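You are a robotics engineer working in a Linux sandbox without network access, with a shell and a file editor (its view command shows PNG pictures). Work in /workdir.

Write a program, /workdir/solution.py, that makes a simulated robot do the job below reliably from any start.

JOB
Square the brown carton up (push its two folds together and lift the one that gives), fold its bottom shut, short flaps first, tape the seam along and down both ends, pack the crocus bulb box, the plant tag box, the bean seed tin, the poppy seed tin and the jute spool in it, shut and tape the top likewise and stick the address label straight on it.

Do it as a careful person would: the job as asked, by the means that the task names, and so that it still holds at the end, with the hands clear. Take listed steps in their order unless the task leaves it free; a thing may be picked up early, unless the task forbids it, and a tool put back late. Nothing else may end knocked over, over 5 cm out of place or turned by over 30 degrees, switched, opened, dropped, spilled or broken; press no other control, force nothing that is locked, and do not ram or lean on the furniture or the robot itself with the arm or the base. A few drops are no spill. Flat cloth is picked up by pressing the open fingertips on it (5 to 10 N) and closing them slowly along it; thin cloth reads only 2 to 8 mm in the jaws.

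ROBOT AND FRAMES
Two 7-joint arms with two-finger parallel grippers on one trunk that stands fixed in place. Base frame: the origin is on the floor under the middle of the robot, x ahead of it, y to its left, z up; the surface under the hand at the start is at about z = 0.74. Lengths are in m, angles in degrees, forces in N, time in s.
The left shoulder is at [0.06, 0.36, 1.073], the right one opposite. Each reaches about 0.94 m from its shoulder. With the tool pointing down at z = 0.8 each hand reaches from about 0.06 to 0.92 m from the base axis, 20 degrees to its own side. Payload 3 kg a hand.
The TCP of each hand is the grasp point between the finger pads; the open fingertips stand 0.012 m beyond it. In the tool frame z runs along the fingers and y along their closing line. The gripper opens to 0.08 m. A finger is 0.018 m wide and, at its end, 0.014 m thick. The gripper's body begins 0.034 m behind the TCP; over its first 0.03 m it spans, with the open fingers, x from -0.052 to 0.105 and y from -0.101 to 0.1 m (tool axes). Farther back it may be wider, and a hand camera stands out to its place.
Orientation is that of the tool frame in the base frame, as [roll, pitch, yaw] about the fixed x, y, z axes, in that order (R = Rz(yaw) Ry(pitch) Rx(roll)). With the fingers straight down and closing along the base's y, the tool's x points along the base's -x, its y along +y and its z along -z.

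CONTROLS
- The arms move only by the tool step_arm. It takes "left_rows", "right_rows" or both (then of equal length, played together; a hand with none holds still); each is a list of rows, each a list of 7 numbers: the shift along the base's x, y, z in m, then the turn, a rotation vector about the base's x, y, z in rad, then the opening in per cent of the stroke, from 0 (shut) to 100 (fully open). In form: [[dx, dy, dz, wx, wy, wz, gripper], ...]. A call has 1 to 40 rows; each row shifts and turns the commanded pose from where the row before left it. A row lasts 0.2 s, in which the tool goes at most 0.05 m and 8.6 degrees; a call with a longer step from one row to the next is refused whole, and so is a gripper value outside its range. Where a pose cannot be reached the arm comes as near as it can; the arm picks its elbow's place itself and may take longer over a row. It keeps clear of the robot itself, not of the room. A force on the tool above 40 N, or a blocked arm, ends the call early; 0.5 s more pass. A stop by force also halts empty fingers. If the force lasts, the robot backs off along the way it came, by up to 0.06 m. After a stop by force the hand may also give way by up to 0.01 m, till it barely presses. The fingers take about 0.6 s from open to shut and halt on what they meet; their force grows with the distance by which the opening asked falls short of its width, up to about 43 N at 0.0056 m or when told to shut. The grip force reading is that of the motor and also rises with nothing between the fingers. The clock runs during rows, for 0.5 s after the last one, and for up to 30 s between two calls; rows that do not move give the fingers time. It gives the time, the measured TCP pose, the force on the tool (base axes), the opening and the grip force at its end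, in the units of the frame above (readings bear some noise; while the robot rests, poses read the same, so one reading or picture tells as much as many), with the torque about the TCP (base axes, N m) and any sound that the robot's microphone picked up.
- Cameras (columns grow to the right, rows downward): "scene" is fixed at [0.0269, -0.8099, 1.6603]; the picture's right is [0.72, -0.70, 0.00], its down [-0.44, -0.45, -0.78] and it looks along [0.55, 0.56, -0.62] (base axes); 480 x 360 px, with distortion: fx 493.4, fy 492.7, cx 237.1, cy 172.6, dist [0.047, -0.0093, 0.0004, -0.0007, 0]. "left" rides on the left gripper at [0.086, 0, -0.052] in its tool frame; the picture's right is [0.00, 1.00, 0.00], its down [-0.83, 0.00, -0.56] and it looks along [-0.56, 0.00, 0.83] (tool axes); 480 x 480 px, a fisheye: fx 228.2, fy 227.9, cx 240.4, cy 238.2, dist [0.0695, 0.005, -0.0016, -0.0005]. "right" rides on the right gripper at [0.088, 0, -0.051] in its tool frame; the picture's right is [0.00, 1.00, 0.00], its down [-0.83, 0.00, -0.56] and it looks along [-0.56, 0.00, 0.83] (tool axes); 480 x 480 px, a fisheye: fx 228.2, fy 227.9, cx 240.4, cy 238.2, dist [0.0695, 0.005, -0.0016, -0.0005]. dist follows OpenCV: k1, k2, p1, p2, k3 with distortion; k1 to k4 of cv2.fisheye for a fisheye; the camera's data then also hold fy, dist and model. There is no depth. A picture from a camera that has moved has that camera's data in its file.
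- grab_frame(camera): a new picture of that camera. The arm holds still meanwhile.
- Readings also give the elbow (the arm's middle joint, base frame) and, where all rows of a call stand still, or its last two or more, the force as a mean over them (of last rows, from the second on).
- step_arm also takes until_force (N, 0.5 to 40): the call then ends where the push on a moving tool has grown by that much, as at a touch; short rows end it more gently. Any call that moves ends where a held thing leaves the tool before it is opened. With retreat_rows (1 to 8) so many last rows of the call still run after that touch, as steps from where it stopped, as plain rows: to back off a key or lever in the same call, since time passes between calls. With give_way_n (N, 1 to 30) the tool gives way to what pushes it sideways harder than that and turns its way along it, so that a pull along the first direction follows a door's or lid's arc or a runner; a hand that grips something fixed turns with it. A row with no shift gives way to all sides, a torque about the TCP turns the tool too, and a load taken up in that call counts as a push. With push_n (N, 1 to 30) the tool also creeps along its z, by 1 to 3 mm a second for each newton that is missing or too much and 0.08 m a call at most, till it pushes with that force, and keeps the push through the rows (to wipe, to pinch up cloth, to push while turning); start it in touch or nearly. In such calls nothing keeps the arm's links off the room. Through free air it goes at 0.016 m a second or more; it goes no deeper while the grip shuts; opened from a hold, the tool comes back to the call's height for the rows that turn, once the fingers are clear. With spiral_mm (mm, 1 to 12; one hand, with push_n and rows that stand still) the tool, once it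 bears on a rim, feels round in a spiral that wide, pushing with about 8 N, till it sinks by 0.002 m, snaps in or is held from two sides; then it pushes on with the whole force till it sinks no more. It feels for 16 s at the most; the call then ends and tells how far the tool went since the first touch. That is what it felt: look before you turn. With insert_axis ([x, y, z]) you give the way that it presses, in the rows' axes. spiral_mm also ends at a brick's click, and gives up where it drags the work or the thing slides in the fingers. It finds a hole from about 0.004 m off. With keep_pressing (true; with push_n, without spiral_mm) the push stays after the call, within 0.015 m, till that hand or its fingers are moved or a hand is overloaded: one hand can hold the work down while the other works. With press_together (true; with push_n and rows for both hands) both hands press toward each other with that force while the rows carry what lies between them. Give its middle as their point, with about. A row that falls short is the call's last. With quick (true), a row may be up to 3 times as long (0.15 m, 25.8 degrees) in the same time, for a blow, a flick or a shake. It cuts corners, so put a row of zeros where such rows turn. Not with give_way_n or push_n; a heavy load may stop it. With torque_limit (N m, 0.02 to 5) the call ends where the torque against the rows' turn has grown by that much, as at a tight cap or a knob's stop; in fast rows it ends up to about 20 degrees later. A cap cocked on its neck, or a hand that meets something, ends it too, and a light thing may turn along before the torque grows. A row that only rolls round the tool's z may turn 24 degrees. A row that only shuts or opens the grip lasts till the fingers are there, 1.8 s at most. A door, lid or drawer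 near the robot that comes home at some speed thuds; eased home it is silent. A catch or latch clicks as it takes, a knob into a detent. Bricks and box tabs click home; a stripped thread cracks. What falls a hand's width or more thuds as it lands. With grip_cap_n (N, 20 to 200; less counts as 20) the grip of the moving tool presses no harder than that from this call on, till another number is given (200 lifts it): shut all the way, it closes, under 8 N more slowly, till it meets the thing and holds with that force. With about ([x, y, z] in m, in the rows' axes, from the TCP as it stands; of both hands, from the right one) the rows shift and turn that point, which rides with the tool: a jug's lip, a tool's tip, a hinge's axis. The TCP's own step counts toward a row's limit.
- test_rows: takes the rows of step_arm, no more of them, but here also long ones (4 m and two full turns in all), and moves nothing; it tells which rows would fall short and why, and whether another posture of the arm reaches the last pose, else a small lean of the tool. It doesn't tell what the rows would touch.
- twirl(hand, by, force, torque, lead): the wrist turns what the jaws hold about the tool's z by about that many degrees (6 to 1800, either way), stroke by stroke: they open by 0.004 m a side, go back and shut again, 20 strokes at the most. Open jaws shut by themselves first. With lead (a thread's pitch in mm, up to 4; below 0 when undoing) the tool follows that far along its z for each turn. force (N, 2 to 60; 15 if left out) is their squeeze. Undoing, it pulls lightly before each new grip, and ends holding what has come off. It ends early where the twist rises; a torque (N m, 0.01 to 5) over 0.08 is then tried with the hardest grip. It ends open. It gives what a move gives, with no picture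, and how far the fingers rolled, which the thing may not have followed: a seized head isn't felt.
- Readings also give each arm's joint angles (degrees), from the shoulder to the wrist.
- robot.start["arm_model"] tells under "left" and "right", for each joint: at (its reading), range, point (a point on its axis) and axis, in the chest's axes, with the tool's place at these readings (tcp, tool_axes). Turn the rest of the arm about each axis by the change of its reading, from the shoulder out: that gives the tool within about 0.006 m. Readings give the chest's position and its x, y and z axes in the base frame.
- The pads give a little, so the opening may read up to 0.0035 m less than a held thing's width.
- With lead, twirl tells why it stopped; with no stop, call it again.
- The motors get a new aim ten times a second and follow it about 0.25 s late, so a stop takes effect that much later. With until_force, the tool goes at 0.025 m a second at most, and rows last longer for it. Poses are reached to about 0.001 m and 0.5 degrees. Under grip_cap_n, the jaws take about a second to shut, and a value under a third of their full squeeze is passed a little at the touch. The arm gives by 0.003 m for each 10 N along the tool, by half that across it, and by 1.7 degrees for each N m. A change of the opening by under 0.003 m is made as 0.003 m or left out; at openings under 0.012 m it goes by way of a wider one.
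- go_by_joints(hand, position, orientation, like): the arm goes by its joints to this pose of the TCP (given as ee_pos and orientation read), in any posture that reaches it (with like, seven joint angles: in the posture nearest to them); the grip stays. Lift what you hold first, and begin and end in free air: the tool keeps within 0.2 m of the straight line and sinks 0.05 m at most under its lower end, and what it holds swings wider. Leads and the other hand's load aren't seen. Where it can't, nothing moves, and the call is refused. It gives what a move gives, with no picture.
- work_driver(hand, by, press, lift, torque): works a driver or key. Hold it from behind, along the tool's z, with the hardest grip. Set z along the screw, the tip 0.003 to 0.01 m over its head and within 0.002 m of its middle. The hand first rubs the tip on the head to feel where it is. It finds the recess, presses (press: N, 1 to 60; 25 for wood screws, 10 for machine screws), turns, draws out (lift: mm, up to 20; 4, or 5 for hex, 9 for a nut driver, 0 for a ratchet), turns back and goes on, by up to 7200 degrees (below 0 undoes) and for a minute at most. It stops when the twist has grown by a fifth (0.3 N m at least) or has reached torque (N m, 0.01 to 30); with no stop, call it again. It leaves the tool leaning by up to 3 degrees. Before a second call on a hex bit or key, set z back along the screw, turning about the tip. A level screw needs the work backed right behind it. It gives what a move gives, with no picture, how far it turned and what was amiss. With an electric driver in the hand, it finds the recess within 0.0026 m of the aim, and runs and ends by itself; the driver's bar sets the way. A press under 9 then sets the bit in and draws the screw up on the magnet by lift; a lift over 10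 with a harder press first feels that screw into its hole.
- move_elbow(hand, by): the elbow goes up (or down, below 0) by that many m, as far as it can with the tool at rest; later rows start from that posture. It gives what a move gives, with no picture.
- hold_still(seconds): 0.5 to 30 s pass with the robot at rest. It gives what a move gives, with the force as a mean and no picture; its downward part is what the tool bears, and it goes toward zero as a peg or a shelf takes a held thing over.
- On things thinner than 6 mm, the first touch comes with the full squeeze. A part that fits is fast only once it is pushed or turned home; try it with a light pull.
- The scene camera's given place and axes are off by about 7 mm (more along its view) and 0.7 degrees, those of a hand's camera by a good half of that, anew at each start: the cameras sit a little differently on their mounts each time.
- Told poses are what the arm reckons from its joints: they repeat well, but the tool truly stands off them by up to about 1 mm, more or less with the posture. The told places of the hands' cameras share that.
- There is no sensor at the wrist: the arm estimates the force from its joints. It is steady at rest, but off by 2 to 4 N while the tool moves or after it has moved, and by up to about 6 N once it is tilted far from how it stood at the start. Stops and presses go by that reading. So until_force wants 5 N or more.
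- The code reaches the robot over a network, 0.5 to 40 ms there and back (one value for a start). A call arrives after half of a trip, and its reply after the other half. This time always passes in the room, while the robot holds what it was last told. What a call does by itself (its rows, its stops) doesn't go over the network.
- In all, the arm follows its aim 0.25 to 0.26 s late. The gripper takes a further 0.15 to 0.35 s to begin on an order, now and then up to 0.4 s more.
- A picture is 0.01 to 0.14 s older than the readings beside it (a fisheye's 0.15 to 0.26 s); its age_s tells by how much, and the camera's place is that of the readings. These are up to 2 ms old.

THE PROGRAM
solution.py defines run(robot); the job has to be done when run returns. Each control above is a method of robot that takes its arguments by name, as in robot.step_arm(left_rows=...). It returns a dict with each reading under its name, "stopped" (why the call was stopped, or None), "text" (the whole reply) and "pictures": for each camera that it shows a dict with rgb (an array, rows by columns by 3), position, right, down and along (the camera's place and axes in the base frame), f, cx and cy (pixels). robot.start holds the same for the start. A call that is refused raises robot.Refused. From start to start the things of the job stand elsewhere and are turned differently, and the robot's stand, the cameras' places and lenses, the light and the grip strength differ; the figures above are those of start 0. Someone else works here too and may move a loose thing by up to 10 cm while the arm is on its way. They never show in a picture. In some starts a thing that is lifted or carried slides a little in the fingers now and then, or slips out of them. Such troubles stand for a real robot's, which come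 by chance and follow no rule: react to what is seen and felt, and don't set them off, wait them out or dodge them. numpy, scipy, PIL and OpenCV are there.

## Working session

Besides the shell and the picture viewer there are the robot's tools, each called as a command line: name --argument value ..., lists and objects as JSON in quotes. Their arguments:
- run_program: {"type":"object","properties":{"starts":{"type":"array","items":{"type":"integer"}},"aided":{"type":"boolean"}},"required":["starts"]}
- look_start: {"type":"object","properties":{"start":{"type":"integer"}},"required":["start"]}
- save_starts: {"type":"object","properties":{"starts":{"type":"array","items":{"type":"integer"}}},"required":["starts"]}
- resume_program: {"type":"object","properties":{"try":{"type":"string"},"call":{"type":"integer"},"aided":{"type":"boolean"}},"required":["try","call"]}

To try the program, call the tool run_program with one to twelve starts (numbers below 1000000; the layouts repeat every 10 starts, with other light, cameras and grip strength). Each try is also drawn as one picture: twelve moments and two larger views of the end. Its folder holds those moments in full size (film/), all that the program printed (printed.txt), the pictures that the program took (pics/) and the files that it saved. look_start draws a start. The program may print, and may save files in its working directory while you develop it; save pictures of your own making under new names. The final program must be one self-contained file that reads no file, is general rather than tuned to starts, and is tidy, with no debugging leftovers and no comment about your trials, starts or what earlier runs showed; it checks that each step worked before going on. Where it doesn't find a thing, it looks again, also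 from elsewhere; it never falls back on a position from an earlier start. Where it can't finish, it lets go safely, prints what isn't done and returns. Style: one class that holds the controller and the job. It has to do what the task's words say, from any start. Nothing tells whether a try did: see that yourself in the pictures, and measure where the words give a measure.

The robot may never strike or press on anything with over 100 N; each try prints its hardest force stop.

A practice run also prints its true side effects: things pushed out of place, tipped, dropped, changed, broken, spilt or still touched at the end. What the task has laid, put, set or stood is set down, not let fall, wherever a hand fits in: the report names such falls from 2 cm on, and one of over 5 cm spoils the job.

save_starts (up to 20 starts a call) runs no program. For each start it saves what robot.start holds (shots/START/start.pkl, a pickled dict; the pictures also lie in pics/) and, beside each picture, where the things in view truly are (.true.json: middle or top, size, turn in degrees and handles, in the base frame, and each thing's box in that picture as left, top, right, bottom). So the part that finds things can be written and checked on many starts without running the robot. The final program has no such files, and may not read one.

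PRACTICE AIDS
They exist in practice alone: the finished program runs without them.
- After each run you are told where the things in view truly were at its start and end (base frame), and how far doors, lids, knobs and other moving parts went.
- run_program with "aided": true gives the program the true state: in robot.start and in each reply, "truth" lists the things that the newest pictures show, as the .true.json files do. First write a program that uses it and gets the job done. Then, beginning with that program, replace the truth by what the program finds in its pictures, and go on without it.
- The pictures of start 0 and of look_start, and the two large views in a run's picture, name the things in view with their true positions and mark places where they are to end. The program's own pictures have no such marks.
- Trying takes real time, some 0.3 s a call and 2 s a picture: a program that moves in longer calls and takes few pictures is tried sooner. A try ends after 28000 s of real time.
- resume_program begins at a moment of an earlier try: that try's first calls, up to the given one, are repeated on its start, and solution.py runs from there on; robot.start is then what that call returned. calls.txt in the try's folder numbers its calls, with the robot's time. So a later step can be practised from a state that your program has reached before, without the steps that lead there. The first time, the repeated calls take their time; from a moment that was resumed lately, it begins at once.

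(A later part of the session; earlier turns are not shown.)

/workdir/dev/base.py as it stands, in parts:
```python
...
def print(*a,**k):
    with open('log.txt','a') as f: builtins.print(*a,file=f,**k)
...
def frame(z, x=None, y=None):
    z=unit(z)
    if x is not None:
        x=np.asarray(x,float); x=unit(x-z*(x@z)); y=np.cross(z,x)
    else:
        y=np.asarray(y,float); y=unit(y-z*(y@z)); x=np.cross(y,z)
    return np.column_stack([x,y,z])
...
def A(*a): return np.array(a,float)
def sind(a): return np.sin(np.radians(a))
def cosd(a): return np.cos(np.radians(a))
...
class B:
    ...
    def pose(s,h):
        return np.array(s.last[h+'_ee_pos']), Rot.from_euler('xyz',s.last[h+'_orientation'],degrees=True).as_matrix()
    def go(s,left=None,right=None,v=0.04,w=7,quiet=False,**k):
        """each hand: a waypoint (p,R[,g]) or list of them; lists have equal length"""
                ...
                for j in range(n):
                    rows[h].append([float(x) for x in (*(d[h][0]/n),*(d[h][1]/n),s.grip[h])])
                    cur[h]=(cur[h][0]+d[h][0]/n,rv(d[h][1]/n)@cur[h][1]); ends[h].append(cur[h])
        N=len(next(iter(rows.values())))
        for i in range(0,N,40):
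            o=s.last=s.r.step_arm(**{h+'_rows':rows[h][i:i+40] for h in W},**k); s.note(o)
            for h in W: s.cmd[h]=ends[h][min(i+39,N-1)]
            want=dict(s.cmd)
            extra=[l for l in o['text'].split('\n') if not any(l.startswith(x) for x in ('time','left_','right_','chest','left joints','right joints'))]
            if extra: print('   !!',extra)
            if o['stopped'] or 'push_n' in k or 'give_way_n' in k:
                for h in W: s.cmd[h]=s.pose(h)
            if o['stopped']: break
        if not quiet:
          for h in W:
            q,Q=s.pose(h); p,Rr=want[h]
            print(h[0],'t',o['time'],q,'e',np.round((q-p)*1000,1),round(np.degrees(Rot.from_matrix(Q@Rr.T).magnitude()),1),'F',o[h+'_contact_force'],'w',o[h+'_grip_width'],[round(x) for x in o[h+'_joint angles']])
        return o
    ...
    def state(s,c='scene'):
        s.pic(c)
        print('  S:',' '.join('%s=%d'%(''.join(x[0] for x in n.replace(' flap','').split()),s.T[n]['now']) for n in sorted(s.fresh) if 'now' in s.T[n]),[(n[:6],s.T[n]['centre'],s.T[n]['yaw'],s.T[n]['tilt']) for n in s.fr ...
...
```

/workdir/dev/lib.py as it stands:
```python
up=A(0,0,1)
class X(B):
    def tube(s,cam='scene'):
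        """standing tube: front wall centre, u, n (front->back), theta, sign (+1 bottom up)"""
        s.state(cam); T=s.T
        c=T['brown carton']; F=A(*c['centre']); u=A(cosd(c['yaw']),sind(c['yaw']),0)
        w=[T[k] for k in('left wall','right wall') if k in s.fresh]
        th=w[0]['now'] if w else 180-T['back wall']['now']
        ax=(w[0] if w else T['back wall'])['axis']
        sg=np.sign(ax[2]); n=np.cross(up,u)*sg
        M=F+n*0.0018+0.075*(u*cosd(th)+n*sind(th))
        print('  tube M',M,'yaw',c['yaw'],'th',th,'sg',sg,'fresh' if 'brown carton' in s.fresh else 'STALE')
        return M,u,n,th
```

```bash
cd /workdir; cat runs/020_start6/log.txt | cut -c1-150
```

```text
r t 54.5 [ 0.6891 -0.197   0.9821] e [ 0.3  0.2 -0.8] 0.3 F [0.3, 1.0, 0.0] w 0.0032 [46, 32, -45, 98, 50, 73, 63]
r t 55.2 [ 0.6891 -0.1975  0.9797] e [ 0.3 -0.3  0.8] 0.2 F [0.4, 0.9, 2.3] w 0.0032 [46, 32, -45, 98, 50, 72, 63]
  S: bb=-1 bt=0 bw=129 fb=0 lb=0 lt=0 lw=50 rb=0 rt=0 rw=50 [('brown ', [0.562, -0.171, 0.867], -81.0, 90)]
r t 57.0 [ 0.6892 -0.1972  0.9787] e [ 0.4 -0.  -0.2] 0.3 F [0.5, 1.4, 0.8] w 0.0244 [46, 32, -45, 98, 50, 72, 63]
r t 57.9 [ 0.6884 -0.1977  1.0388] e [-0.4 -0.5 -0.1] 0.4 F [-0.7, 1.7, 0.4] w 0.0244 [48, 29, -48, 95, 47, 77, 67]
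r t 63.8 [ 0.6007 -0.4499  1.1012] e [0.7 0.1 1.2] 0.2 F [-0.7, 2.4, 0.1] w 0.0244 [30, -1, -39, 115, -1, 66, -107]
  S: bb=-1 bt=0 bw=129 fb=0 ft=1 lb=0 lt=0 lw=50 rb=0 rt=0 rw=50 [('brown ', [0.562, -0.171, 0.866], -81.0, 90), ('green ', [0.731, -0.614, 0.769], -8
  tube M [ 0.6283 -0.209   0.866 ] yaw -81.0 th 50.3 sg 1.0 fresh
l t 66.7 [ 0.6829 -0.1777  1.0401] e [-0.7  0.2  1.1] 0.2 F [-1.1, -0.2, 1.7] w 0.0239 [18, 50, 35, 62, -11, 55, -39]
r t 66.7 [ 0.5727 -0.2392  1.04  ] e [-0.3  0.9  1. ] 0.3 F [0.0, 2.2, 1.2] w 0.0244 [36, 0, -30, 125, 29, 60, -108]
l t 68.1 [ 0.6828 -0.1775  0.9798] e [-0.8  0.4  0.8] 0.3 F [-0.3, -2.0, 1.1] w 0.0239 [17, 53, 34, 66, -11, 48, -40]
r t 68.1 [ 0.5729 -0.2389  0.9803] e [-0.1  1.2  1.3] 0.3 F [-1.3, 1.0, 0.6] w 0.0244 [42, 6, -35, 128, 35, 55, -115]
l t 70.2 [ 0.6831 -0.178   0.9793] e [-0.5 -0.1  0.3] 0.3 F [-0.3, -1.0, 0.2] w 0.0032 [17, 53, 34, 66, -11, 48, -40]
r t 70.2 [ 0.5729 -0.2392  0.9803] e [-0.1  0.9  1.3] 0.3 F [-0.8, 0.4, 0.6] w 0.0032 [42, 6, -35, 128, 35, 55, -115]
l t 71.5 [ 0.6916 -0.1549  0.9831] e [-0.9 -0.1  0.1] 0.4 F [-2.1, -0.2, 1.5] w 0.0032 [14, 51, 34, 69, -10, 48, -42]
r t 71.5 [ 0.5639 -0.2621  0.9836] e [-0.1  1.1  0.6] 0.4 F [0.3, 1.7, 1.1] w 0.0032 [40, 3, -36, 130, 33, 55, -116]
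  S: bb=0 bt=0 bw=111 fb=0 ft=1 lb=0 lt=0 lw=68 rb=0 rt=0 rw=68 [('brown ', [0.553, -0.193, 0.87], -81.0, 90)]
l t 72.9 [ 0.6912 -0.1222  0.9835] e [-0.8 -0.3  0.5] 0.4 F [-1.1, -0.7, 2.1] w 0.0032 [9, 47, 36, 77, -9, 45, -44]
r t 72.9 [ 0.5649 -0.2954  0.9835] e [0.3 0.7 0.5] 0.4 F [0.7, 2.7, 0.2] w 0.0032 [38, 3, -38, 129, 32, 57, -119]
  S: bb=0 bt=0 bw=85 fb=0 ft=1 lb=0 lt=0 lw=94 rb=0 rw=94 [('brown ', [0.553, -0.226, 0.87], -81.0, 90)]
l t 74.3 [ 0.6767 -0.0929  0.984 ] e [-0.7 -0.5  1. ] 0.2 F [-0.4, -2.0, 2.5] w 0.0032 [4, 42, 37, 86, -7, 42, -46]
r t 74.3 [ 0.5788 -0.3245  0.9838] e [-0.4  1.1  0.8] 0.4 F [-0.3, 4.1, 0.2] w 0.0032 [35, 6, -39, 126, 33, 60, -123]
  S: bb=0 bt=0 bw=60 fb=0 lb=0 lt=0 lw=119 rb=0 rt=0 rw=119 [('brown ', [0.567, -0.255, 0.871], -81.0, 90)]
l t 77.5 [ 0.6875 -0.1684  0.9799] e [-0.9 -0.1  0.9] 0.1 F [-0.2, -1.0, 1.0] w 0.0032 [16, 52, 33, 67, -11, 48, -41]
r t 77.5 [ 0.5685 -0.2485  0.9803] e [0.4 1.2 1.3] 0.3 F [0.8, 2.2, 1.4] w 0.0032 [39, 4, -34, 129, 34, 55, -116]
  S: bb=0 bt=0 bw=121 fb=0 ft=1 lb=0 lt=0 lw=58 rb=0 rt=0 rw=58 [('brown ', [0.557, -0.179, 0.867], -81.0, 90)]
  S: bb=0 bt=0 bw=121 fb=0 ft=1 lb=0 lw=58 rb=0 rt=0 rw=58 [('brown ', [0.557, -0.179, 0.866], -81.0, 90)]
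  tube M [ 0.6279 -0.2079  0.866 ] yaw -81.0 th 58.1 sg 1.0 fresh
l t 81.4 [ 0.6871 -0.1674  1.0398] e [-0.7  0.3  0.8] 0.1 F [-0.8, 0.0, 0.4] w 0.0244 [17, 49, 34, 63, -10, 55, -40]
r t 81.4 [ 0.5683 -0.2475  1.0402] e [0.3 0.6 1.2] 0.3 F [-0.5, 1.6, 0.0] w 0.0244 [39, -2, -33, 126, 28, 60, -109]
l t 82.8 [ 0.687  -0.1674  0.9798] e [-0.8  0.3  0.8] 0.0 F [-1.3, -1.1, 1.8] w 0.0244 [16, 52, 33, 67, -10, 48, -41]
r t 82.8 [ 0.5679 -0.2476  0.9796] e [-0.1  0.5  0.6] 0.3 F [0.6, 1.1, 2.3] w 0.0244 [38, 4, -32, 129, 34, 55, -115]
l t 84.9 [ 0.6872 -0.1674  0.9799] e [-0.6  0.3  0.9] 0.1 F [-0.4, -1.0, 1.7] w 0.0032 [16, 52, 33, 67, -10, 48, -41]
r t 84.9 [ 0.5684 -0.2473  0.9798] e [0.4 0.8 0.8] 0.4 F [-0.8, 1.2, 2.9] w 0.0032 [38, 4, -32, 129, 34, 55, -115]
l t 86.2 [ 0.6925 -0.1391  0.9838] e [-1.2  0.1  0.8] 0.1 F [-1.9, -0.9, 1.3] w 0.0032 [12, 49, 34, 72, -9, 47, -43]
r t 86.2 [ 0.562  -0.2763  0.9842] e [-0.   0.3  1.2] 0.2 F [-1.8, 3.1, 0.7] w 0.0032 [36, 3, -34, 130, 32, 56, -117]
  S: bb=0 bt=0 bw=99 fb=0 ft=0 lb=0 lt=0 lw=80 rb=0 rt=0 rw=80 [('brown ', [0.55, -0.207, 0.871], -81.0, 90)]
l t 87.6 [ 0.6828 -0.1022  0.9835] e [-1.4 -0.3  0.5] 0.3 F [-0.1, -1.6, -0.2] w 0.0032 [6, 44, 37, 83, -9, 43, -44]
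r t 87.6 [ 0.572  -0.3132  0.9837] e [0.4 0.7 0.7] 0.5 F [-2.1, 2.6, -0.4] w 0.0032 [33, 5, -35, 128, 32, 59, -121]
  S: bb=0 bw=70 fb=0 lb=0 lt=0 lw=109 rb=0 rt=0 rw=109 [('brown ', [0.56, -0.245, 0.87], -81.0, 90)]
l t 89.0 [ 0.6565 -0.0765  0.984 ] e [-0.8 -2.3  1. ] 0.8 F [2.1, -6.5, 2.7] w 0.0035 [0, 37, 40, 94, -6, 38, -45]
r t 89.0 [ 0.5977 -0.3382  0.9835] e [-0.7  3.4  0.5] 1.0 F [-3.8, 7.4, 0.0] w 0.0035 [35, 11, -41, 121, 36, 64, -126]
  S: bb=0 bw=45 fb=1 lb=0 lt=0 lw=135 rb=0 rt=0 rw=135 [('brown ', [0.584, -0.27, 0.87], -79.0, 90)]
l t 92.2 [ 0.692  -0.1501  0.9796] e [-0.9 -0.5  0.6] 0.1 F [0.3, -1.0, 3.2] w 0.0032 [13, 51, 35, 70, -11, 47, -42]
r t 92.2 [ 0.5631 -0.2657  0.98  ] e [0.2 0.5 1. ] 0.2 F [-2.3, 2.2, 1.7] w 0.0032 [40, 3, -37, 130, 34, 55, -117]
  S: bb=0 bt=0 bw=107 fb=0 ft=0 lb=0 lt=0 lw=72 rb=0 rt=0 rw=72 [('brown ', [0.551, -0.197, 0.867], -81.0, 90)]
  S: bb=0 bt=0 bw=108 fb=0 ft=0 lb=0 lt=0 lw=72 rb=0 rw=72 [('brown ', [0.551, -0.197, 0.866], -81.0, 90)]
  tube M [ 0.6269 -0.2085  0.866 ] yaw -81.0 th 72.0 sg 1.0 fresh
l t 96.3 [ 0.6907 -0.1509  1.0395] e [-1.1 -0.1  0.5] 0.2 F [-0.2, 0.1, 2.2] w 0.0244 [14, 48, 35, 66, -10, 54, -41]
r t 96.3 [ 0.5627 -0.2652  1.0399] e [0.7 0.9 0.9] 0.1 F [0.6, 2.5, -0.5] w 0.0244 [40, -3, -36, 127, 27, 60, -110]
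l t 97.7 [ 0.6911 -0.1509  0.9792] e [-0.7 -0.1  0.2] 0.2 F [0.8, -1.1, 2.7] w 0.0244 [14, 51, 34, 70, -10, 47, -42]
r t 97.7 [ 0.5624 -0.266   0.9795] e [0.4 0.1 0.5] 0.2 F [0.0, 1.9, 1.0] w 0.0244 [39, 3, -36, 130, 33, 55, -117]
l t 99.8 [ 0.6914 -0.1509  0.9793] e [-0.4 -0.1  0.3] 0.3 F [1.8, -0.6, 2.5] w 0.0032 [14, 51, 34, 70, -11, 47, -42]
r t 99.8 [ 0.5628 -0.2651  0.9797] e [0.8 1.  0.7] 0.2 F [-1.5, 1.4, 0.4] w 0.0032 [39, 3, -35, 130, 33, 55, -117]
l t 101.7 [ 0.6891 -0.1199  0.9835] e [-1.  -0.3  0.5] 0.3 F [0.5, -1.1, 1.4] w 0.0032 [9, 46, 36, 78, -9, 45, -44]
r t 101.7 [ 0.5638 -0.2961  0.9835] e [0.2 1.2 0.5] 0.1 F [-1.1, 3.0, -0.1] w 0.0032 [37, 3, -37, 130, 32, 57, -119]
  S: bb=0 bt=0 bw=84 fb=0 ft=0 lb=0 lw=95 rb=0 rw=95 [('brown ', [0.552, -0.228, 0.87], -81.0, 90)]
l t 103.9 [ 0.6682 -0.0848  0.9835] e [-0.6 -0.6  0.5] 0.2 F [-0.5, -2.3, 1.6] w 0.0032 [3, 40, 38, 90, -7, 40, -46]
r t 103.9 [ 0.585  -0.3314  0.984 ] e [0.1 1.3 1. ] 0.1 F [0.1, 3.5, 0.8] w 0.0032 [33, 8, -38, 124, 34, 61, -123]
  S: bb=0 bt=0 bw=52 fb=0 lb=0 lt=0 lw=127 rb=0 rt=0 rw=127 [('brown ', [0.573, -0.263, 0.871], -81.0, 90)]
l t 106.1 [ 0.631  -0.0711  0.9845] e [-1.  -5.7  1.5] 1.8 F [6.3, -18.2, 1.2] w 0.0067 [-1, 33, 40, 102, -4, 34, -45]
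r t 106.1 [ 0.6198 -0.342   0.9821] e [-1.9  9.5 -0.9] 2.1 F [-6.4, 18.1, 1.0] w 0.0064 [33, 16, -41, 116, 38, 67, -128]
  S: bb=-3 bw=45 fb=-1 lb=0 lt=0 lw=135 rb=0 rt=0 rw=135 [('brown ', [0.597, -0.276, 0.869], -67.0, 89)]
l t 109.2 [ 0.6913 -0.1319  0.9792] e [-1.  -0.1  0.2] 0.3 F [-0.1, 0.3, 2.1] w 0.0032 [11, 48, 35, 74, -10, 46, -43]
r t 109.2 [ 0.5617 -0.2838  0.98  ] e [0.3 1.3 1. ] 0.3 F [-1.3, 1.7, 1.3] w 0.0032 [39, 3, -38, 130, 33, 56, -118]
  S: bb=0 bt=0 bw=94 fb=0 ft=0 lb=0 lt=0 lw=85 rb=0 rw=85 [('brown ', [0.55, -0.214, 0.867], -81.0, 90)]
  S: bb=0 bt=0 bw=94 fb=0 ft=0 lb=0 lw=85 rb=0 rt=0 rw=85 [('brown ', [0.55, -0.215, 0.866], -81.0, 90)]
  tube M [ 0.6265 -0.2086  0.866 ] yaw -81.0 th 85.7 sg 1.0 fresh
```

```bash
cd /workdir
tail -1 runs/020_start6/calls.txt; cat > dev/e1.py <<'EOF'
def run(robot):
    b=X(robot); Z=0.74
    def hands(M,yaw,th,dz=0,g=30,f=0,tilt=25,r=0.063):
        u=A(cosd(yaw),sind(yaw),0); n=np.cross(up,u)
        e=0.075*(u*cosd(th)+n*sind(th))+n*0.0018; z=A(M[0],M[1],Z+0.1775+dz); out=[]
        for s in (1,-1):
            d=up*cosd(f)-s*n*sind(f)
            out.append((z+s*e-s*0.07*u+r*d,frame(-d*cosd(tilt)+s*u*sind(tilt),x=-s*u),g))
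        return out
    def path(W,**k): b.go([w[0] for w in W],[w[1] for w in W],**k)
    M,u,n,th=b.tube(); yaw=-81
    b.go(*hands(M,yaw,th),v=0.015); path([hands(M,yaw,th,g=0)]*6)
    M2=A(0.66,-0.17,0.866)
    path([hands(M+(M2-M)*k,yaw+66*k,th+(90-th)*k,0.006,0,tilt=25-15*k) for k in np.linspace(0,1,10)]+[hands(M2,-15,90,0,0,tilt=10)],v=0.02); b.state()
    for f in (-15,-30,-50,-70):
        b.go(*hands(M2,-15,90,0,0,f,10),v=0.01,w=4); b.state()
    b.go(*hands(M2,-15,90,0,0,-50,10),v=0.01,w=4); b.state()
    path([hands(M2,-15,90,0,50,-50,10)]*5); b.state()
    b.go(*hands(M2,-15,90,0,50,-50,10,r=0.12),v=0.02); b.state()
    b.go(*hands(M2,-15,90,0.1,50,0,10,r=0.12)); b.tube()
EOF
cat dev/base.py dev/lib.py dev/e1.py > solution.py
```

```text
104 112.2 s grab_frame
```

resume_program --try "020_start6" --call 104 --aided true

```text
start 6: the program ran to its end; ended at 134 s after 21 calls; force stops 0; side effects: none; picture: runs/021_start6/film.png
truly, at the start (base frame, m): brown carton middle [0.626, -0.173, 0.742], turned -84.0 degrees; crocus bulb box middle [0.869, -0.008, 0.76], turned -49.0 degrees; brown carton inside top [0.582, -0.178, 0.818], turned -84.0 degrees; plant tag box middle [0.745, 0.189, 0.752], turned 18.0 degrees; bean seed tin middle [0.597, 0.163, 0.756], turned 68.0 degrees; poppy seed tin middle [0.841, 0.138, 0.754], turned 164.0 degrees; jute spool middle [0.836, -0.171, 0.76], turned 46.0 degrees; address label middle [0.922, -0.396, 0.815], turned -90.0 degrees; brown carton back bottom flap middle [0.554, -0.332, 0.751], turned to 0.0 degrees (shut 90.0, open 0.0); brown carton front bottom flap middle [0.538, -0.183, 0.742], turned to 0.0 degrees (shut 90.0, open 0.0); brown carton left bottom flap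 middle [0.538, -0.147, 0.748], turned to 0.0 degrees (shut 90.0, open 0.0); brown carton back wall middle [0.642, -0.322, 0.751], turned to 178.0 degrees (shut 90.0, open 0.0); brown carton left top flap middle [0.707, -0.129, 0.748], turned to 0.0 degrees (shut 90.0, open 0.0); brown carton left wall middle [0.622, -0.138, 0.748], turned to 2.0 degrees (shut 90.0, open 0.0); brown carton right wall middle [0.646, -0.357, 0.744], turned to 2.0 degrees (shut 90.0, open 0.0); brown carton front top flap middle [0.714, -0.163, 0.742], turned to 0.0 degrees (shut 90.0, open 0.0)
truly, at the end (base frame, m): brown carton middle [0.635, -0.243, 0.866], turned -16.0 degrees; crocus bulb box middle [0.869, -0.008, 0.76], turned -49.0 degrees; brown carton inside top [0.657, -0.169, 0.911], turned -16.0 degrees; plant tag box middle [0.745, 0.189, 0.752], turned 18.0 degrees; bean seed tin middle [0.597, 0.163, 0.756], turned 68.0 degrees; poppy seed tin middle [0.841, 0.138, 0.754], turned 164.0 degrees; jute spool middle [0.836, -0.171, 0.76], turned 46.0 degrees; address label middle [0.922, -0.396, 0.815], turned -90.0 degrees; brown carton back bottom flap middle [0.688, -0.077, 0.949], turned to -33.0 degrees (shut 90.0, open 0.0); brown carton front bottom flap middle [0.63, -0.263, 0.949], turned to -33.3 degrees (shut 90.0, open 0.0); brown carton right bottom flap middle [0.766, -0.201, 0.951], turned to 0.0 degrees (shut 90.0, open 0.0); brown carton left bottom flap middle [0.551, -0.139, 0.951], turned to 0.0 degrees (shut 90.0, open 0.0); brown carton back wall middle [0.682, -0.097, 0.866], turned to 91.8 degrees (shut 90.0, open 0.0); brown carton right wall middle [0.766, -0.201, 0.866], turned to 88.2 degrees (shut 90.0, open 0.0); brown carton left wall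 middle [0.551, -0.139, 0.866], turned to 88.2 degrees (shut 90.0, open 0.0); brown carton right top flap middle [0.766, -0.201, 0.782], turned to 0.0 degrees (shut 90.0, open 0.0)
truly, parts that move: brown carton back bottom flap turns from 90 (shut) to 0 (open) degrees: 0 at the start, -69 to 0.4 on the way, -33 at the end; brown carton front bottom flap turns from 90 (shut) to 0 (open) degrees: 0 at the start, -69.3 to 1.2 on the way, -33.3 at the end; brown carton left bottom flap turns from 90 (shut) to 0 (open) degrees: 0 at the start, 0 to 0 on the way, 0 at the end; brown carton back wall turns from 90 (shut) to 0 (open) degrees: 178 at the start, 45 to 178 on the way, 91.8 at the end; brown carton left top flap turns from 90 (shut) to 0 (open) degrees: 0 at the start, -0.1 to 0 on the way, -0.1 at the end; brown carton left wall turns from 90 (shut) to 0 (open) degrees: 2 at the start, 2 to 135 on the way, 88.2 at the end; brown carton right wall turns from 90 (shut) to 0 (open) degrees: 2 at the start, 2 to 135 on the way, 88.2 at the end; brown carton front top flap turns from 90 (shut) to 0 (open) degrees: 0 at the start, 0 to 1.3 on the way, 0.4 at the end
```

```bash
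cd /workdir; cat runs/021_start6/log.txt | cut -c1-150; tail -1 runs/021_start6/calls.txt
```

```text
  S: bb=0 bt=0 bw=94 fb=0 lb=0 lw=85 rb=0 rw=85 [('brown ', [0.55, -0.216, 0.866], -81.0, 90)]
  tube M [ 0.6265 -0.2093  0.866 ] yaw -81.0 th 85.9 sg 1.0 fresh
l t 113.8 [ 0.6923 -0.1334  0.9812] e [0.2 0.1 0.7] 0.1 F [-1.4, 0.8, 2.3] w 0.0244 [12, 48, 34, 74, -9, 46, -44]
r t 113.8 [ 0.5613 -0.2853  0.98  ] e [ 0.3 -0.2 -0.5] 0.2 F [0.4, 2.1, 2.0] w 0.0244 [38, 3, -37, 130, 33, 56, -119]
l t 115.9 [ 0.6923 -0.1335  0.9814] e [ 0.2 -0.   0.9] 0.0 F [-1.5, 0.2, 2.0] w 0.0032 [12, 48, 34, 74, -9, 46, -44]
r t 115.9 [ 0.5613 -0.2852  0.9801] e [ 0.3 -0.1 -0.4] 0.2 F [0.6, 2.6, 1.7] w 0.0032 [38, 3, -37, 130, 33, 56, -119]
l t 120.4 [ 0.6128 -0.0778  0.9817] e [ 0.5 -0.1  1.2] 0.3 F [-0.2, -0.6, 0.8] w 0.0032 [27, 28, 14, 95, -15, 49, 33]
r t 120.4 [ 0.7077 -0.2618  0.9798] e [-0.   0.5 -0.7] 0.3 F [-1.5, 2.3, 1.7] w 0.0032 [32, 33, -31, 89, 21, 74, -169]
  S: bb=0 bw=90 fb=0 ft=1 lb=0 lw=89 rb=0 rw=89 [('brown ', [0.639, -0.243, 0.866], -15.0, 90)]
l t 121.8 [ 0.6167 -0.0625  0.9795] e [ 0.2 -0.6  1.1] 0.7 F [-1.8, -3.8, 0.5] w 0.0032 [16, 26, 22, 103, 1, 38, 20]
r t 121.8 [ 0.7033 -0.2768  0.9787] e [-0.2  1.3  0.3] 0.6 F [0.4, 3.9, -0.6] w 0.0032 [26, 28, -28, 96, 32, 68, -180]
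  S: bb=-13 bw=90 fb=-13 ft=1 lb=0 lw=89 rb=0 rw=89 [('brown ', [0.638, -0.244, 0.867], -15.0, 90)]
l t 123.2 [ 0.6206 -0.0479  0.9734] e [ 0.2 -0.6  1.3] 0.7 F [-0.4, -4.4, 4.8] w 0.0032 [3, 28, 33, 107, 20, 32, 3]
r t 123.2 [ 0.7003 -0.2917  0.9727] e [0.7 1.  0.6] 0.8 F [0.1, 3.5, 2.2] w 0.0032 [19, 26, -23, 101, 45, 67, -194]
  S: bb=-28 bw=90 fb=-28 ft=1 lb=0 lw=89 rb=0 rw=89 [('brown ', [0.639, -0.244, 0.867], -15.0, 90)]
l t 124.7 [ 0.6252 -0.031   0.9595] e [0.4 0.1 1.5] 0.4 F [-2.4, 0.7, 5.4] w 0.0032 [-15, 36, 49, 109, 41, 31, -20]
r t 124.7 [ 0.6955 -0.3084  0.9582] e [0.3 0.5 0.2] 0.7 F [1.2, 3.8, 1.1] w 0.0032 [-2, 27, -6, 103, 58, 70, -209]
  S: bb=-49 bw=91 fb=-49 ft=0 lb=0 lw=88 rb=0 rw=88 [('brown ', [0.638, -0.244, 0.866], -15.0, 90)]
l t 126.3 [ 0.6283 -0.02    0.9403] e [0.7 0.5 1.3] 0.8 F [-1.7, 0.0, 4.9] w 0.0032 [-26, 50, 59, 108, 53, 35, -37]
r t 126.3 [ 0.6921 -0.3187  0.9397] e [-0.3  0.8  0.7] 0.6 F [1.2, 3.7, 2.6] w 0.0032 [-57, 49, 54, 105, 38, 58, -209]
  S: bb=-69 bt=1 bw=92 fb=-69 lb=0 lw=87 rb=0 rw=87 [('brown ', [0.637, -0.243, 0.866], -14.0, 90)]
l t 128.1 [ 0.6249 -0.0312  0.959 ] e [ 0.1 -0.1  1. ] 0.7 F [-1.1, 0.0, 3.1] w 0.0032 [-15, 36, 49, 109, 41, 31, -20]
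r t 128.1 [ 0.6946 -0.3082  0.9585] e [-0.6  0.7  0.5] 0.6 F [0.5, 1.1, 0.9] w 0.0032 [-49, 37, 49, 106, 29, 55, -194]
  S: bb=-49 bt=0 bw=92 fb=-49 lb=0 lw=87 rb=0 rw=87 [('brown ', [0.637, -0.243, 0.866], -14.0, 90)]
l t 130.1 [ 0.625  -0.0311  0.9587] e [ 0.2 -0.   0.7] 0.3 F [-0.8, 0.1, 2.2] w 0.0405 [-15, 36, 49, 110, 42, 30, -21]
r t 130.1 [ 0.6951 -0.3082  0.9581] e [-0.1  0.7  0.1] 0.3 F [0.5, 1.6, 1.2] w 0.0403 [-49, 38, 49, 106, 29, 55, -194]
  S: bb=-35 bt=0 bw=92 fb=-35 lb=0 lw=87 rb=0 rw=87 [('brown ', [0.637, -0.243, 0.866], -14.0, 90)]
l t 131.2 [0.6365 0.0113 0.9958] e [0.4 0.2 1.2] 0.3 F [-0.6, -0.3, 1.1] w 0.0403 [-21, 31, 50, 110, 42, 37, -21]
r t 131.2 [ 0.6832 -0.3504  0.9943] e [-0.7  0.7 -0.3] 0.3 F [0.1, 3.1, 0.6] w 0.0403 [-54, 33, 50, 105, 29, 62, -194]
  S: bb=-33 bw=91 fb=-33 ft=0 lb=0 lw=88 rb=0 rw=88 [('brown ', [0.635, -0.243, 0.866], -16.0, 90)]
l t 133.5 [ 0.6128 -0.0775  1.1385] e [0.5 0.2 1. ] 0.2 F [-1.7, -1.5, 0.6] w 0.0403 [17, 24, 28, 81, -17, 69, 32]
r t 133.5 [ 0.7081 -0.262   1.1379] e [0.4 0.3 0.4] 0.5 F [-1.0, 1.3, 0.4] w 0.0403 [-20, 30, 38, 71, -13, 94, -148]
  S: bb=-33 bw=91 fb=-33 lb=0 lw=88 rb=0 rt=0 rw=88 [('brown ', [0.635, -0.243, 0.866], -16.0, 90)]
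  tube M [ 0.6584 -0.1699  0.866 ] yaw -16.0 th 88.2 sg 1.0 fresh
125 133.6 s grab_frame
```

```bash
cd /workdir
cat > dev/e1.py <<'EOF'
def run(robot):
    b=X(robot); Z=0.74
    def path(W,**k): b.go([w[0] for w in W],[w[1] for w in W],**k)
    M,u,n,th=b.tube()
    def hands(f,off=0,dz=0,r=0.055,tilt=15):
        out=[]
        for s in (-1,1):
            d=up*cosd(f)-s*u*sind(f); nn=s*u*cosd(f)+up*sind(f)
            R=frame(-up*cosd(tilt)-s*u*sind(tilt),x=s*u)
            c=A(M[0],M[1],Z+0.176+dz)+s*0.11*u+r*d+nn*(0.0035+off)
            e=min((R@A(x,0,0.012) for x in(-0.009,0.009)),key=lambda e:e@nn)
            out.append((c-R@A(0,0,0.012)+nn*(0.009*abs(R[:,0]@nn)),R,0))
        return out
    b.go(*hands(0,0.02,0.12)); b.go(*hands(0,0.02),v=0.02)
    prev=0
    for f in (30,60,85,100,120):
        path([hands(x) for x in np.linspace(prev,f,5)[1:]],v=0.008); b.state(); prev=f
    path([hands(x) for x in np.linspace(prev,60,7)[1:]],v=0.008); b.state()
    b.go(*hands(60,0.02,0.1)); b.tube(); b.state(L)
EOF
cat dev/base.py dev/lib.py dev/e1.py > solution.py
```

```text
(no output)
```

resume_program --try "021_start6" --call 125 --aided true

```text
start 6: the program ran to its end; ended at 151 s after 18 calls; force stops 0; side effects: none; picture: runs/022_start6/film.png
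truly, at the start (base frame, m): brown carton middle [0.626, -0.173, 0.742], turned -84.0 degrees; crocus bulb box middle [0.869, -0.008, 0.76], turned -49.0 degrees; brown carton inside top [0.582, -0.178, 0.818], turned -84.0 degrees; plant tag box middle [0.745, 0.189, 0.752], turned 18.0 degrees; bean seed tin middle [0.597, 0.163, 0.756], turned 68.0 degrees; poppy seed tin middle [0.841, 0.138, 0.754], turned 164.0 degrees; jute spool middle [0.836, -0.171, 0.76], turned 46.0 degrees; address label middle [0.922, -0.396, 0.815], turned -90.0 degrees; brown carton back bottom flap middle [0.554, -0.332, 0.751], turned to 0.0 degrees (shut 90.0, open 0.0); brown carton front bottom flap middle [0.538, -0.183, 0.742], turned to 0.0 degrees (shut 90.0, open 0.0); brown carton left bottom flap middle [0.538, -0.147, 0.748], turned to 0.0 degrees (shut 90.0, open 0.0); brown carton back wall middle [0.642, -0.322, 0.751], turned to 178.0 degrees (shut 90.0, open 0.0); brown carton left top flap middle [0.707, -0.129, 0.748], turned to 0.0 degrees (shut 90.0, open 0.0); brown carton left wall middle [0.622, -0.138, 0.748], turned to 2.0 degrees (shut 90.0, open 0.0); brown carton right wall middle [0.646, -0.357, 0.744], turned to 2.0 degrees (shut 90.0, open 0.0); brown carton front top flap middle [0.714, -0.163, 0.742], turned to 0.0 degrees (shut 90.0, open 0.0)
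truly, at the end (base frame, m): brown carton middle [0.63, -0.243, 0.866], turned -20.0 degrees; crocus bulb box middle [0.869, -0.008, 0.76], turned -49.0 degrees; brown carton inside top [0.656, -0.171, 0.911], turned -20.0 degrees; plant tag box middle [0.745, 0.189, 0.752], turned 18.0 degrees; bean seed tin middle [0.597, 0.163, 0.756], turned 68.0 degrees; poppy seed tin middle [0.841, 0.138, 0.754], turned 164.0 degrees; jute spool middle [0.836, -0.171, 0.76], turned 46.0 degrees; address label middle [0.922, -0.396, 0.815], turned -90.0 degrees; brown carton right bottom flap middle [0.759, -0.209, 0.951], turned to 8.4 degrees (shut 90.0, open 0.0); brown carton left bottom flap middle [0.579, -0.143, 0.94], turned to 44.7 degrees (shut 90.0, open 0.0); brown carton front bottom flap middle [0.622, -0.262, 0.949], turned to -33.2 degrees (shut 90.0, open 0.0); brown carton back bottom flap middle [0.697, -0.082, 0.949], turned to -33.0 degrees (shut 90.0, open 0.0); brown carton left wall middle [0.555, -0.133, 0.866], turned to 87.4 degrees (shut 90.0, open 0.0); brown carton right wall middle [0.764, -0.211, 0.866], turned to 87.4 degrees (shut 90.0, open 0.0); brown carton back wall middle [0.689, -0.101, 0.866], turned to 92.6 degrees (shut 90.0, open 0.0); brown carton left top flap middle [0.555, -0.133, 0.782], turned to -0.1 degrees (shut 90.0, open 0.0)
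truly, parts that move: brown carton back bottom flap turns from 90 (shut) to 0 (open) degrees: 0 at the start, -69 to 0.1 on the way, -33 at the end; brown carton front bottom flap turns from 90 (shut) to 0 (open) degrees: 0 at the start, -69.3 to 0.7 on the way, -33.2 at the end; brown carton left bottom flap turns from 90 (shut) to 0 (open) degrees: 0 at the start, -0.1 to 82.1 on the way, 44.7 at the end; brown carton back wall turns from 90 (shut) to 0 (open) degrees: 178 at the start, 90.4 to 178 on the way, 92.6 at the end; brown carton left top flap turns from 90 (shut) to 0 (open) degrees: 0 at the start, -0.1 to 0 on the way, -0.1 at the end; brown carton left wall turns from 90 (shut) to 0 (open) degrees: 2 at the start, 2 to 89.6 on the way, 87.4 at the end; brown carton right wall turns from 90 (shut) to 0 (open) degrees: 2 at the start, 2 to 89.6 on the way, 87.4 at the end; brown carton front top flap turns from 90 (shut) to 0 (open) degrees: 0 at the start, -0.3 to 1.6 on the way, 1.3 at the end
```

```bash
cd /workdir; cat runs/022_start6/log.txt | cut -c1-150; tail -1 runs/022_start6/calls.txt;  python3 dev/vis.py 022 4 0.7 ' -8:'
```

```text
  S: bb=-33 bw=91 fb=-33 lb=0 lw=88 rb=0 rt=0 rw=88 [('brown ', [0.635, -0.243, 0.866], -16.0, 90)]
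  tube M [ 0.6584 -0.1699  0.866 ] yaw -16.0 th 88.2 sg 1.0 fresh
   !! ['right hand out of reach, approached as far as the arm can: row 2 (row 2: the arm is stretched; short by 0.007 m and 0.0 degrees)']
l t 135.1 [ 0.5499 -0.1125  1.1151] e [31.1 17.3 12.5] 1.3 F [-1.0, 0.0, 0.3] w 0.0 [20, 17, 29, 95, -18, 59, 39]
r t 135.1 [ 0.7614 -0.2299  1.116 ] e [-36.7 -20.   13.4] 2.2 F [0.9, 1.0, 1.0] w 0.0 [1, 57, 31, 24, -20, 113, -149]
l t 137.0 [ 0.55   -0.1129  0.9994] e [31.2 16.9 16.8] 0.9 F [-0.4, 0.3, 9.0] w 0.0 [22, 23, 26, 104, -24, 45, 45]
r t 137.0 [ 0.7617 -0.2292  1.0006] e [-36.4 -19.3  18. ] 2.3 F [-1.3, 1.9, 8.3] w 0.0 [-11, 48, 34, 62, -18, 87, -146]
l t 139.1 [ 0.5984 -0.1266  0.9924] e [30.5 17.3 12.2] 1.4 F [-2.3, -1.4, 4.6] w 0.0 [23, 32, 24, 92, -25, 49, 42]
r t 139.1 [ 0.7121 -0.2154  0.9947] e [-36.8 -19.6  14.5] 2.2 F [-0.3, 2.2, 0.1] w 0.0 [-16, 38, 37, 81, -15, 79, -144]
  S: bb=-33 bt=0 bw=93 fb=-33 lb=31 lt=0 lw=86 rb=8 rt=0 rw=86 [('brown ', [0.628, -0.241, 0.866], -18.0, 90)]
l t 142.0 [ 0.6236 -0.1343  0.9748] e [30.9 16.7 14.7] 1.2 F [-0.2, -0.3, 4.0] w 0.0 [24, 37, 23, 85, -26, 50, 41]
r t 142.0 [ 0.6873 -0.2084  0.974 ] e [-36.9 -19.7  13.9] 2.2 F [-0.9, 1.4, 1.3] w 0.0 [-36, 52, 67, 88, -38, 82, -129]
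  S: bb=-33 bw=93 fb=-33 ft=0 lb=52 lt=0 lw=86 rb=8 rt=0 rw=86 [('brown ', [0.634, -0.242, 0.866], -18.0, 90)]
l t 143.8 [ 0.6329 -0.1361  0.952 ] e [31.  17.6 14.6] 1.2 F [-0.5, -0.6, 4.8] w 0.0 [25, 40, 22, 84, -27, 48, 41]
r t 143.8 [ 0.678  -0.2059  0.9508] e [-36.9 -19.8  13.4] 2.2 F [0.2, 1.8, 0.5] w 0.0 [-42, 64, 79, 91, -53, 86, -122]
  S: bb=-32 bt=1 bw=93 fb=-33 ft=0 lb=71 lt=0 lw=86 rb=8 rw=86 [('brown ', [0.631, -0.239, 0.866], -18.0, 90)]
l t 145.5 [ 0.6338 -0.136   0.9411] e [30.8 18.  15.9] 1.2 F [-1.5, 0.9, 5.0] w 0.0 [21, 43, 27, 83, -32, 49, 44]
r t 145.5 [ 0.6772 -0.2057  0.9397] e [-36.7 -19.9  14.5] 2.3 F [-0.3, -0.7, 4.0] w 0.0 [-41, 64, 78, 91, -53, 86, -122]
  S: bb=-34 bt=2 bw=96 fb=-45 ft=0 lb=80 lt=0 lw=83 rb=8 rw=83 [('brown ', [0.631, -0.233, 0.866], -16.0, 90)]
l t 146.9 [ 0.633  -0.1378  0.9388] e [32.8 15.4 30.2] 0.9 F [1.5, -0.1, 25.3] w 0.0 [21, 43, 27, 83, -32, 48, 44]
r t 146.9 [ 0.6796 -0.2066  0.923 ] e [-37.  -20.1  14.4] 2.3 F [-1.7, 2.1, 4.5] w 0.0 [-41, 65, 76, 91, -54, 84, -122]
  S: bb=-36 bt=0 bw=95 fb=-54 ft=1 lb=82 lw=84 rb=8 rt=0 rw=84 [('brown ', [0.63, -0.236, 0.866], -16.0, 90)]
l t 149.9 [ 0.6235 -0.1337  0.974 ] e [30.8 17.3 13.9] 1.5 F [-0.3, -1.0, -1.3] w 0.0 [19, 39, 30, 85, -32, 52, 44]
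r t 149.9 [ 0.6872 -0.2089  0.9734] e [-37.  -20.2  13.3] 2.1 F [-0.6, 1.8, -0.1] w 0.0 [-40, 63, 80, 87, -52, 89, -123]
  S: bb=-33 bw=92 fb=-33 ft=1 lb=53 lt=0 lw=87 rb=8 rt=0 rw=87 [('brown ', [0.63, -0.243, 0.866], -20.0, 90)]
l t 151.0 [ 0.6135 -0.1308  1.0908] e [30.4 17.5 13.3] 1.6 F [0.6, -1.2, 0.6] w 0.0 [18, 32, 33, 79, -26, 64, 40]
r t 151.0 [ 0.6971 -0.2114  1.0916] e [-36.7 -19.9  14.1] 2.2 F [0.0, 1.6, 0.3] w 0.0 [-36, 57, 83, 74, -46, 101, -126]
  S: bb=-33 bw=92 fb=-33 lb=44 lt=0 lw=87 rb=8 rt=0 rw=87 [('brown ', [0.63, -0.243, 0.866], -20.0, 90)]
  tube M [ 0.6594 -0.1721  0.866 ] yaw -20.0 th 87.4 sg 1.0 fresh
  S: bb=-33 bw=92 fb=-33 lb=44 lt=0 lw=87 rb=8 rw=87 [('brown ', [0.63, -0.243, 0.866], -20.0, 90)]
143 151.1 s grab_frame
/workdir/runs/022_start6 ['160_scene', '162_scene', '164_scene', '166_scene', '168_scene', '170_scene', '172_scene', '173_left']
```

View /workdir/v/m.png

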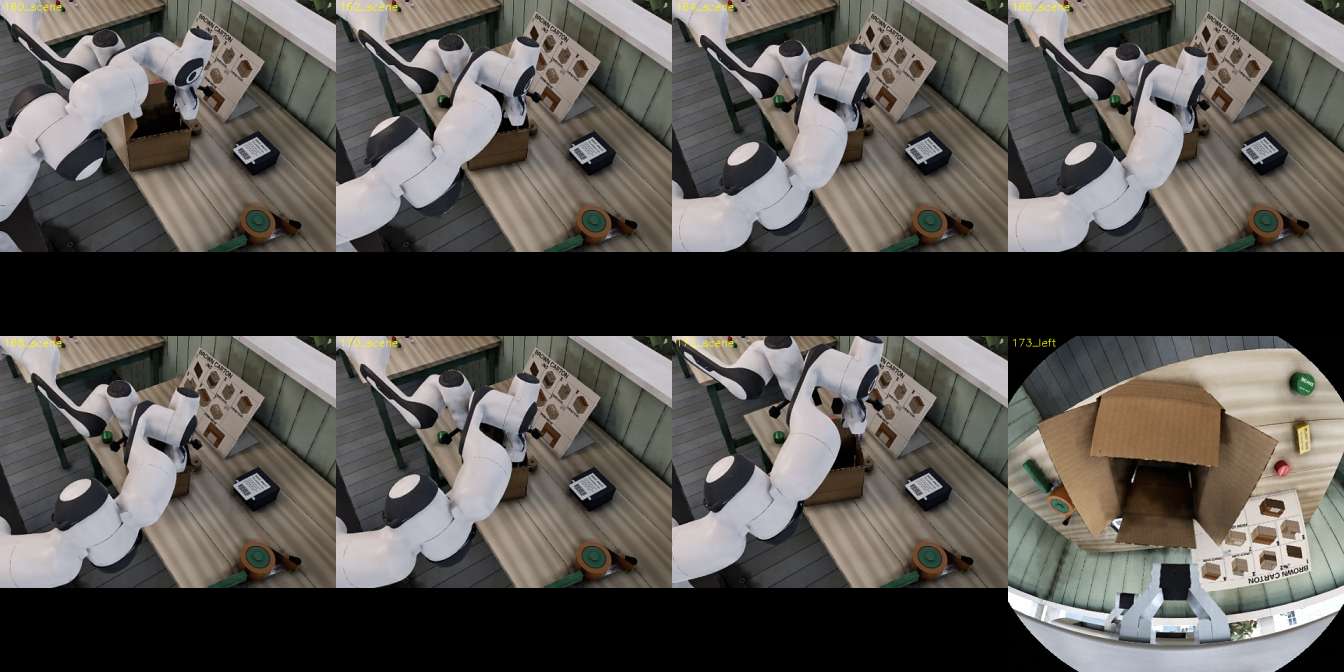

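```bash
cd /workdir
python3 - <<'EOF'
s=open('dev/base.py').read()
s=s.replace("""            if o['stopped'] or 'push_n' in k or 'give_way_n' in k:
                for h in W: s.cmd[h]=s.pose(h)
            if o['stopped']: break""","""            bad=o['stopped'] or 'out of reach' in o['text']
            if bad or 'push_n' in k or 'give_way_n' in k:
                for h in W: s.cmd[h]=s.pose(h)
            if bad:
                if 'until_force' not in k and not k.get('torque_limit'): print('   ABORT',o['stopped']); s.state(); raise SystemExit
                break""")
s=s.replace("'left joints','right joints')","'left joints','right joints','stops so far')")
open('dev/base.py','w').write(s)
s=open('dev/e1.py').read()
s=s.replace("def hands(f,off=0,dz=0,r=0.055,tilt=15):\n        out=[]","def hands(f,off=0,dz=0,r=0.055):\n        out=[]; tilt=min(15,f/5)")
s=s.replace("hands(0,0.02,0.12)","hands(0,0.02,0.05)").replace("(30,60,85,100,120)","(30,60,85,100,115,128)").replace("hands(60,0.02,0.1)","hands(60,0.02,0.06)")
open('dev/e1.py','w').write(s)
EOF
cat dev/base.py dev/lib.py dev/e1.py > solution.py
```

```text
(no output)
```

resume_program --try "021_start6" --call 125 --aided true

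```text
start 6: the program ran to its end; ended at 151 s after 20 calls; force stops 0; side effects: none; picture: runs/023_start6/film.png
truly, at the start (base frame, m): brown carton middle [0.626, -0.173, 0.742], turned -84.0 degrees; crocus bulb box middle [0.869, -0.008, 0.76], turned -49.0 degrees; brown carton inside top [0.582, -0.178, 0.818], turned -84.0 degrees; plant tag box middle [0.745, 0.189, 0.752], turned 18.0 degrees; bean seed tin middle [0.597, 0.163, 0.756], turned 68.0 degrees; poppy seed tin middle [0.841, 0.138, 0.754], turned 164.0 degrees; jute spool middle [0.836, -0.171, 0.76], turned 46.0 degrees; address label middle [0.922, -0.396, 0.815], turned -90.0 degrees; brown carton back bottom flap middle [0.554, -0.332, 0.751], turned to 0.0 degrees (shut 90.0, open 0.0); brown carton front bottom flap middle [0.538, -0.183, 0.742], turned to 0.0 degrees (shut 90.0, open 0.0); brown carton left bottom flap middle [0.538, -0.147, 0.748], turned to 0.0 degrees (shut 90.0, open 0.0); brown carton back wall middle [0.642, -0.322, 0.751], turned to 178.0 degrees (shut 90.0, open 0.0); brown carton left top flap middle [0.707, -0.129, 0.748], turned to 0.0 degrees (shut 90.0, open 0.0); brown carton left wall middle [0.622, -0.138, 0.748], turned to 2.0 degrees (shut 90.0, open 0.0); brown carton right wall middle [0.646, -0.357, 0.744], turned to 2.0 degrees (shut 90.0, open 0.0); brown carton front top flap middle [0.714, -0.163, 0.742], turned to 0.0 degrees (shut 90.0, open 0.0)
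truly, at the end (base frame, m): brown carton middle [0.636, -0.244, 0.866], turned -16.0 degrees; crocus bulb box middle [0.869, -0.008, 0.76], turned -49.0 degrees; brown carton inside top [0.657, -0.17, 0.911], turned -16.0 degrees; plant tag box middle [0.745, 0.189, 0.752], turned 18.0 degrees; bean seed tin middle [0.597, 0.163, 0.756], turned 68.0 degrees; poppy seed tin middle [0.841, 0.138, 0.754], turned 164.0 degrees; jute spool middle [0.836, -0.171, 0.76], turned 46.0 degrees; address label middle [0.922, -0.396, 0.815], turned -90.0 degrees; brown carton right bottom flap middle [0.734, -0.191, 0.932], turned to 59.9 degrees (shut 90.0, open 0.0); brown carton left bottom flap middle [0.582, -0.149, 0.932], turned to 59.9 degrees (shut 90.0, open 0.0); brown carton back bottom flap middle [0.686, -0.077, 0.949], turned to -33.0 degrees (shut 90.0, open 0.0); brown carton front bottom flap middle [0.63, -0.264, 0.949], turned to -33.3 degrees (shut 90.0, open 0.0); brown carton left wall middle [0.55, -0.139, 0.866], turned to 88.9 degrees (shut 90.0, open 0.0); brown carton right wall middle [0.766, -0.201, 0.866], turned to 88.9 degrees (shut 90.0, open 0.0); brown carton back wall middle [0.68, -0.097, 0.866], turned to 91.1 degrees (shut 90.0, open 0.0); brown carton left top flap middle [0.55, -0.139, 0.782], turned to -0.1 degrees (shut 90.0, open 0.0)
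truly, parts that move: brown carton back bottom flap turns from 90 (shut) to 0 (open) degrees: 0 at the start, -44.1 to 0 on the way, -33 at the end; brown carton front bottom flap turns from 90 (shut) to 0 (open) degrees: 0 at the start, -42.1 to 0 on the way, -33.3 at the end; brown carton left bottom flap turns from 90 (shut) to 0 (open) degrees: 0 at the start, 0 to 117.1 on the way, 59.9 at the end; brown carton back wall turns from 90 (shut) to 0 (open) degrees: 178 at the start, 90.4 to 178 on the way, 91.1 at the end; brown carton left top flap turns from 90 (shut) to 0 (open) degrees: 0 at the start, -0.1 to 0 on the way, -0.1 at the end; brown carton left wall turns from 90 (shut) to 0 (open) degrees: 2 at the start, 2 to 89.6 on the way, 88.9 at the end; brown carton right wall turns from 90 (shut) to 0 (open) degrees: 2 at the start, 2 to 89.6 on the way, 88.9 at the end; brown carton front top flap turns from 90 (shut) to 0 (open) degrees: 0 at the start, 0 to 0 on the way, 0 at the end
```

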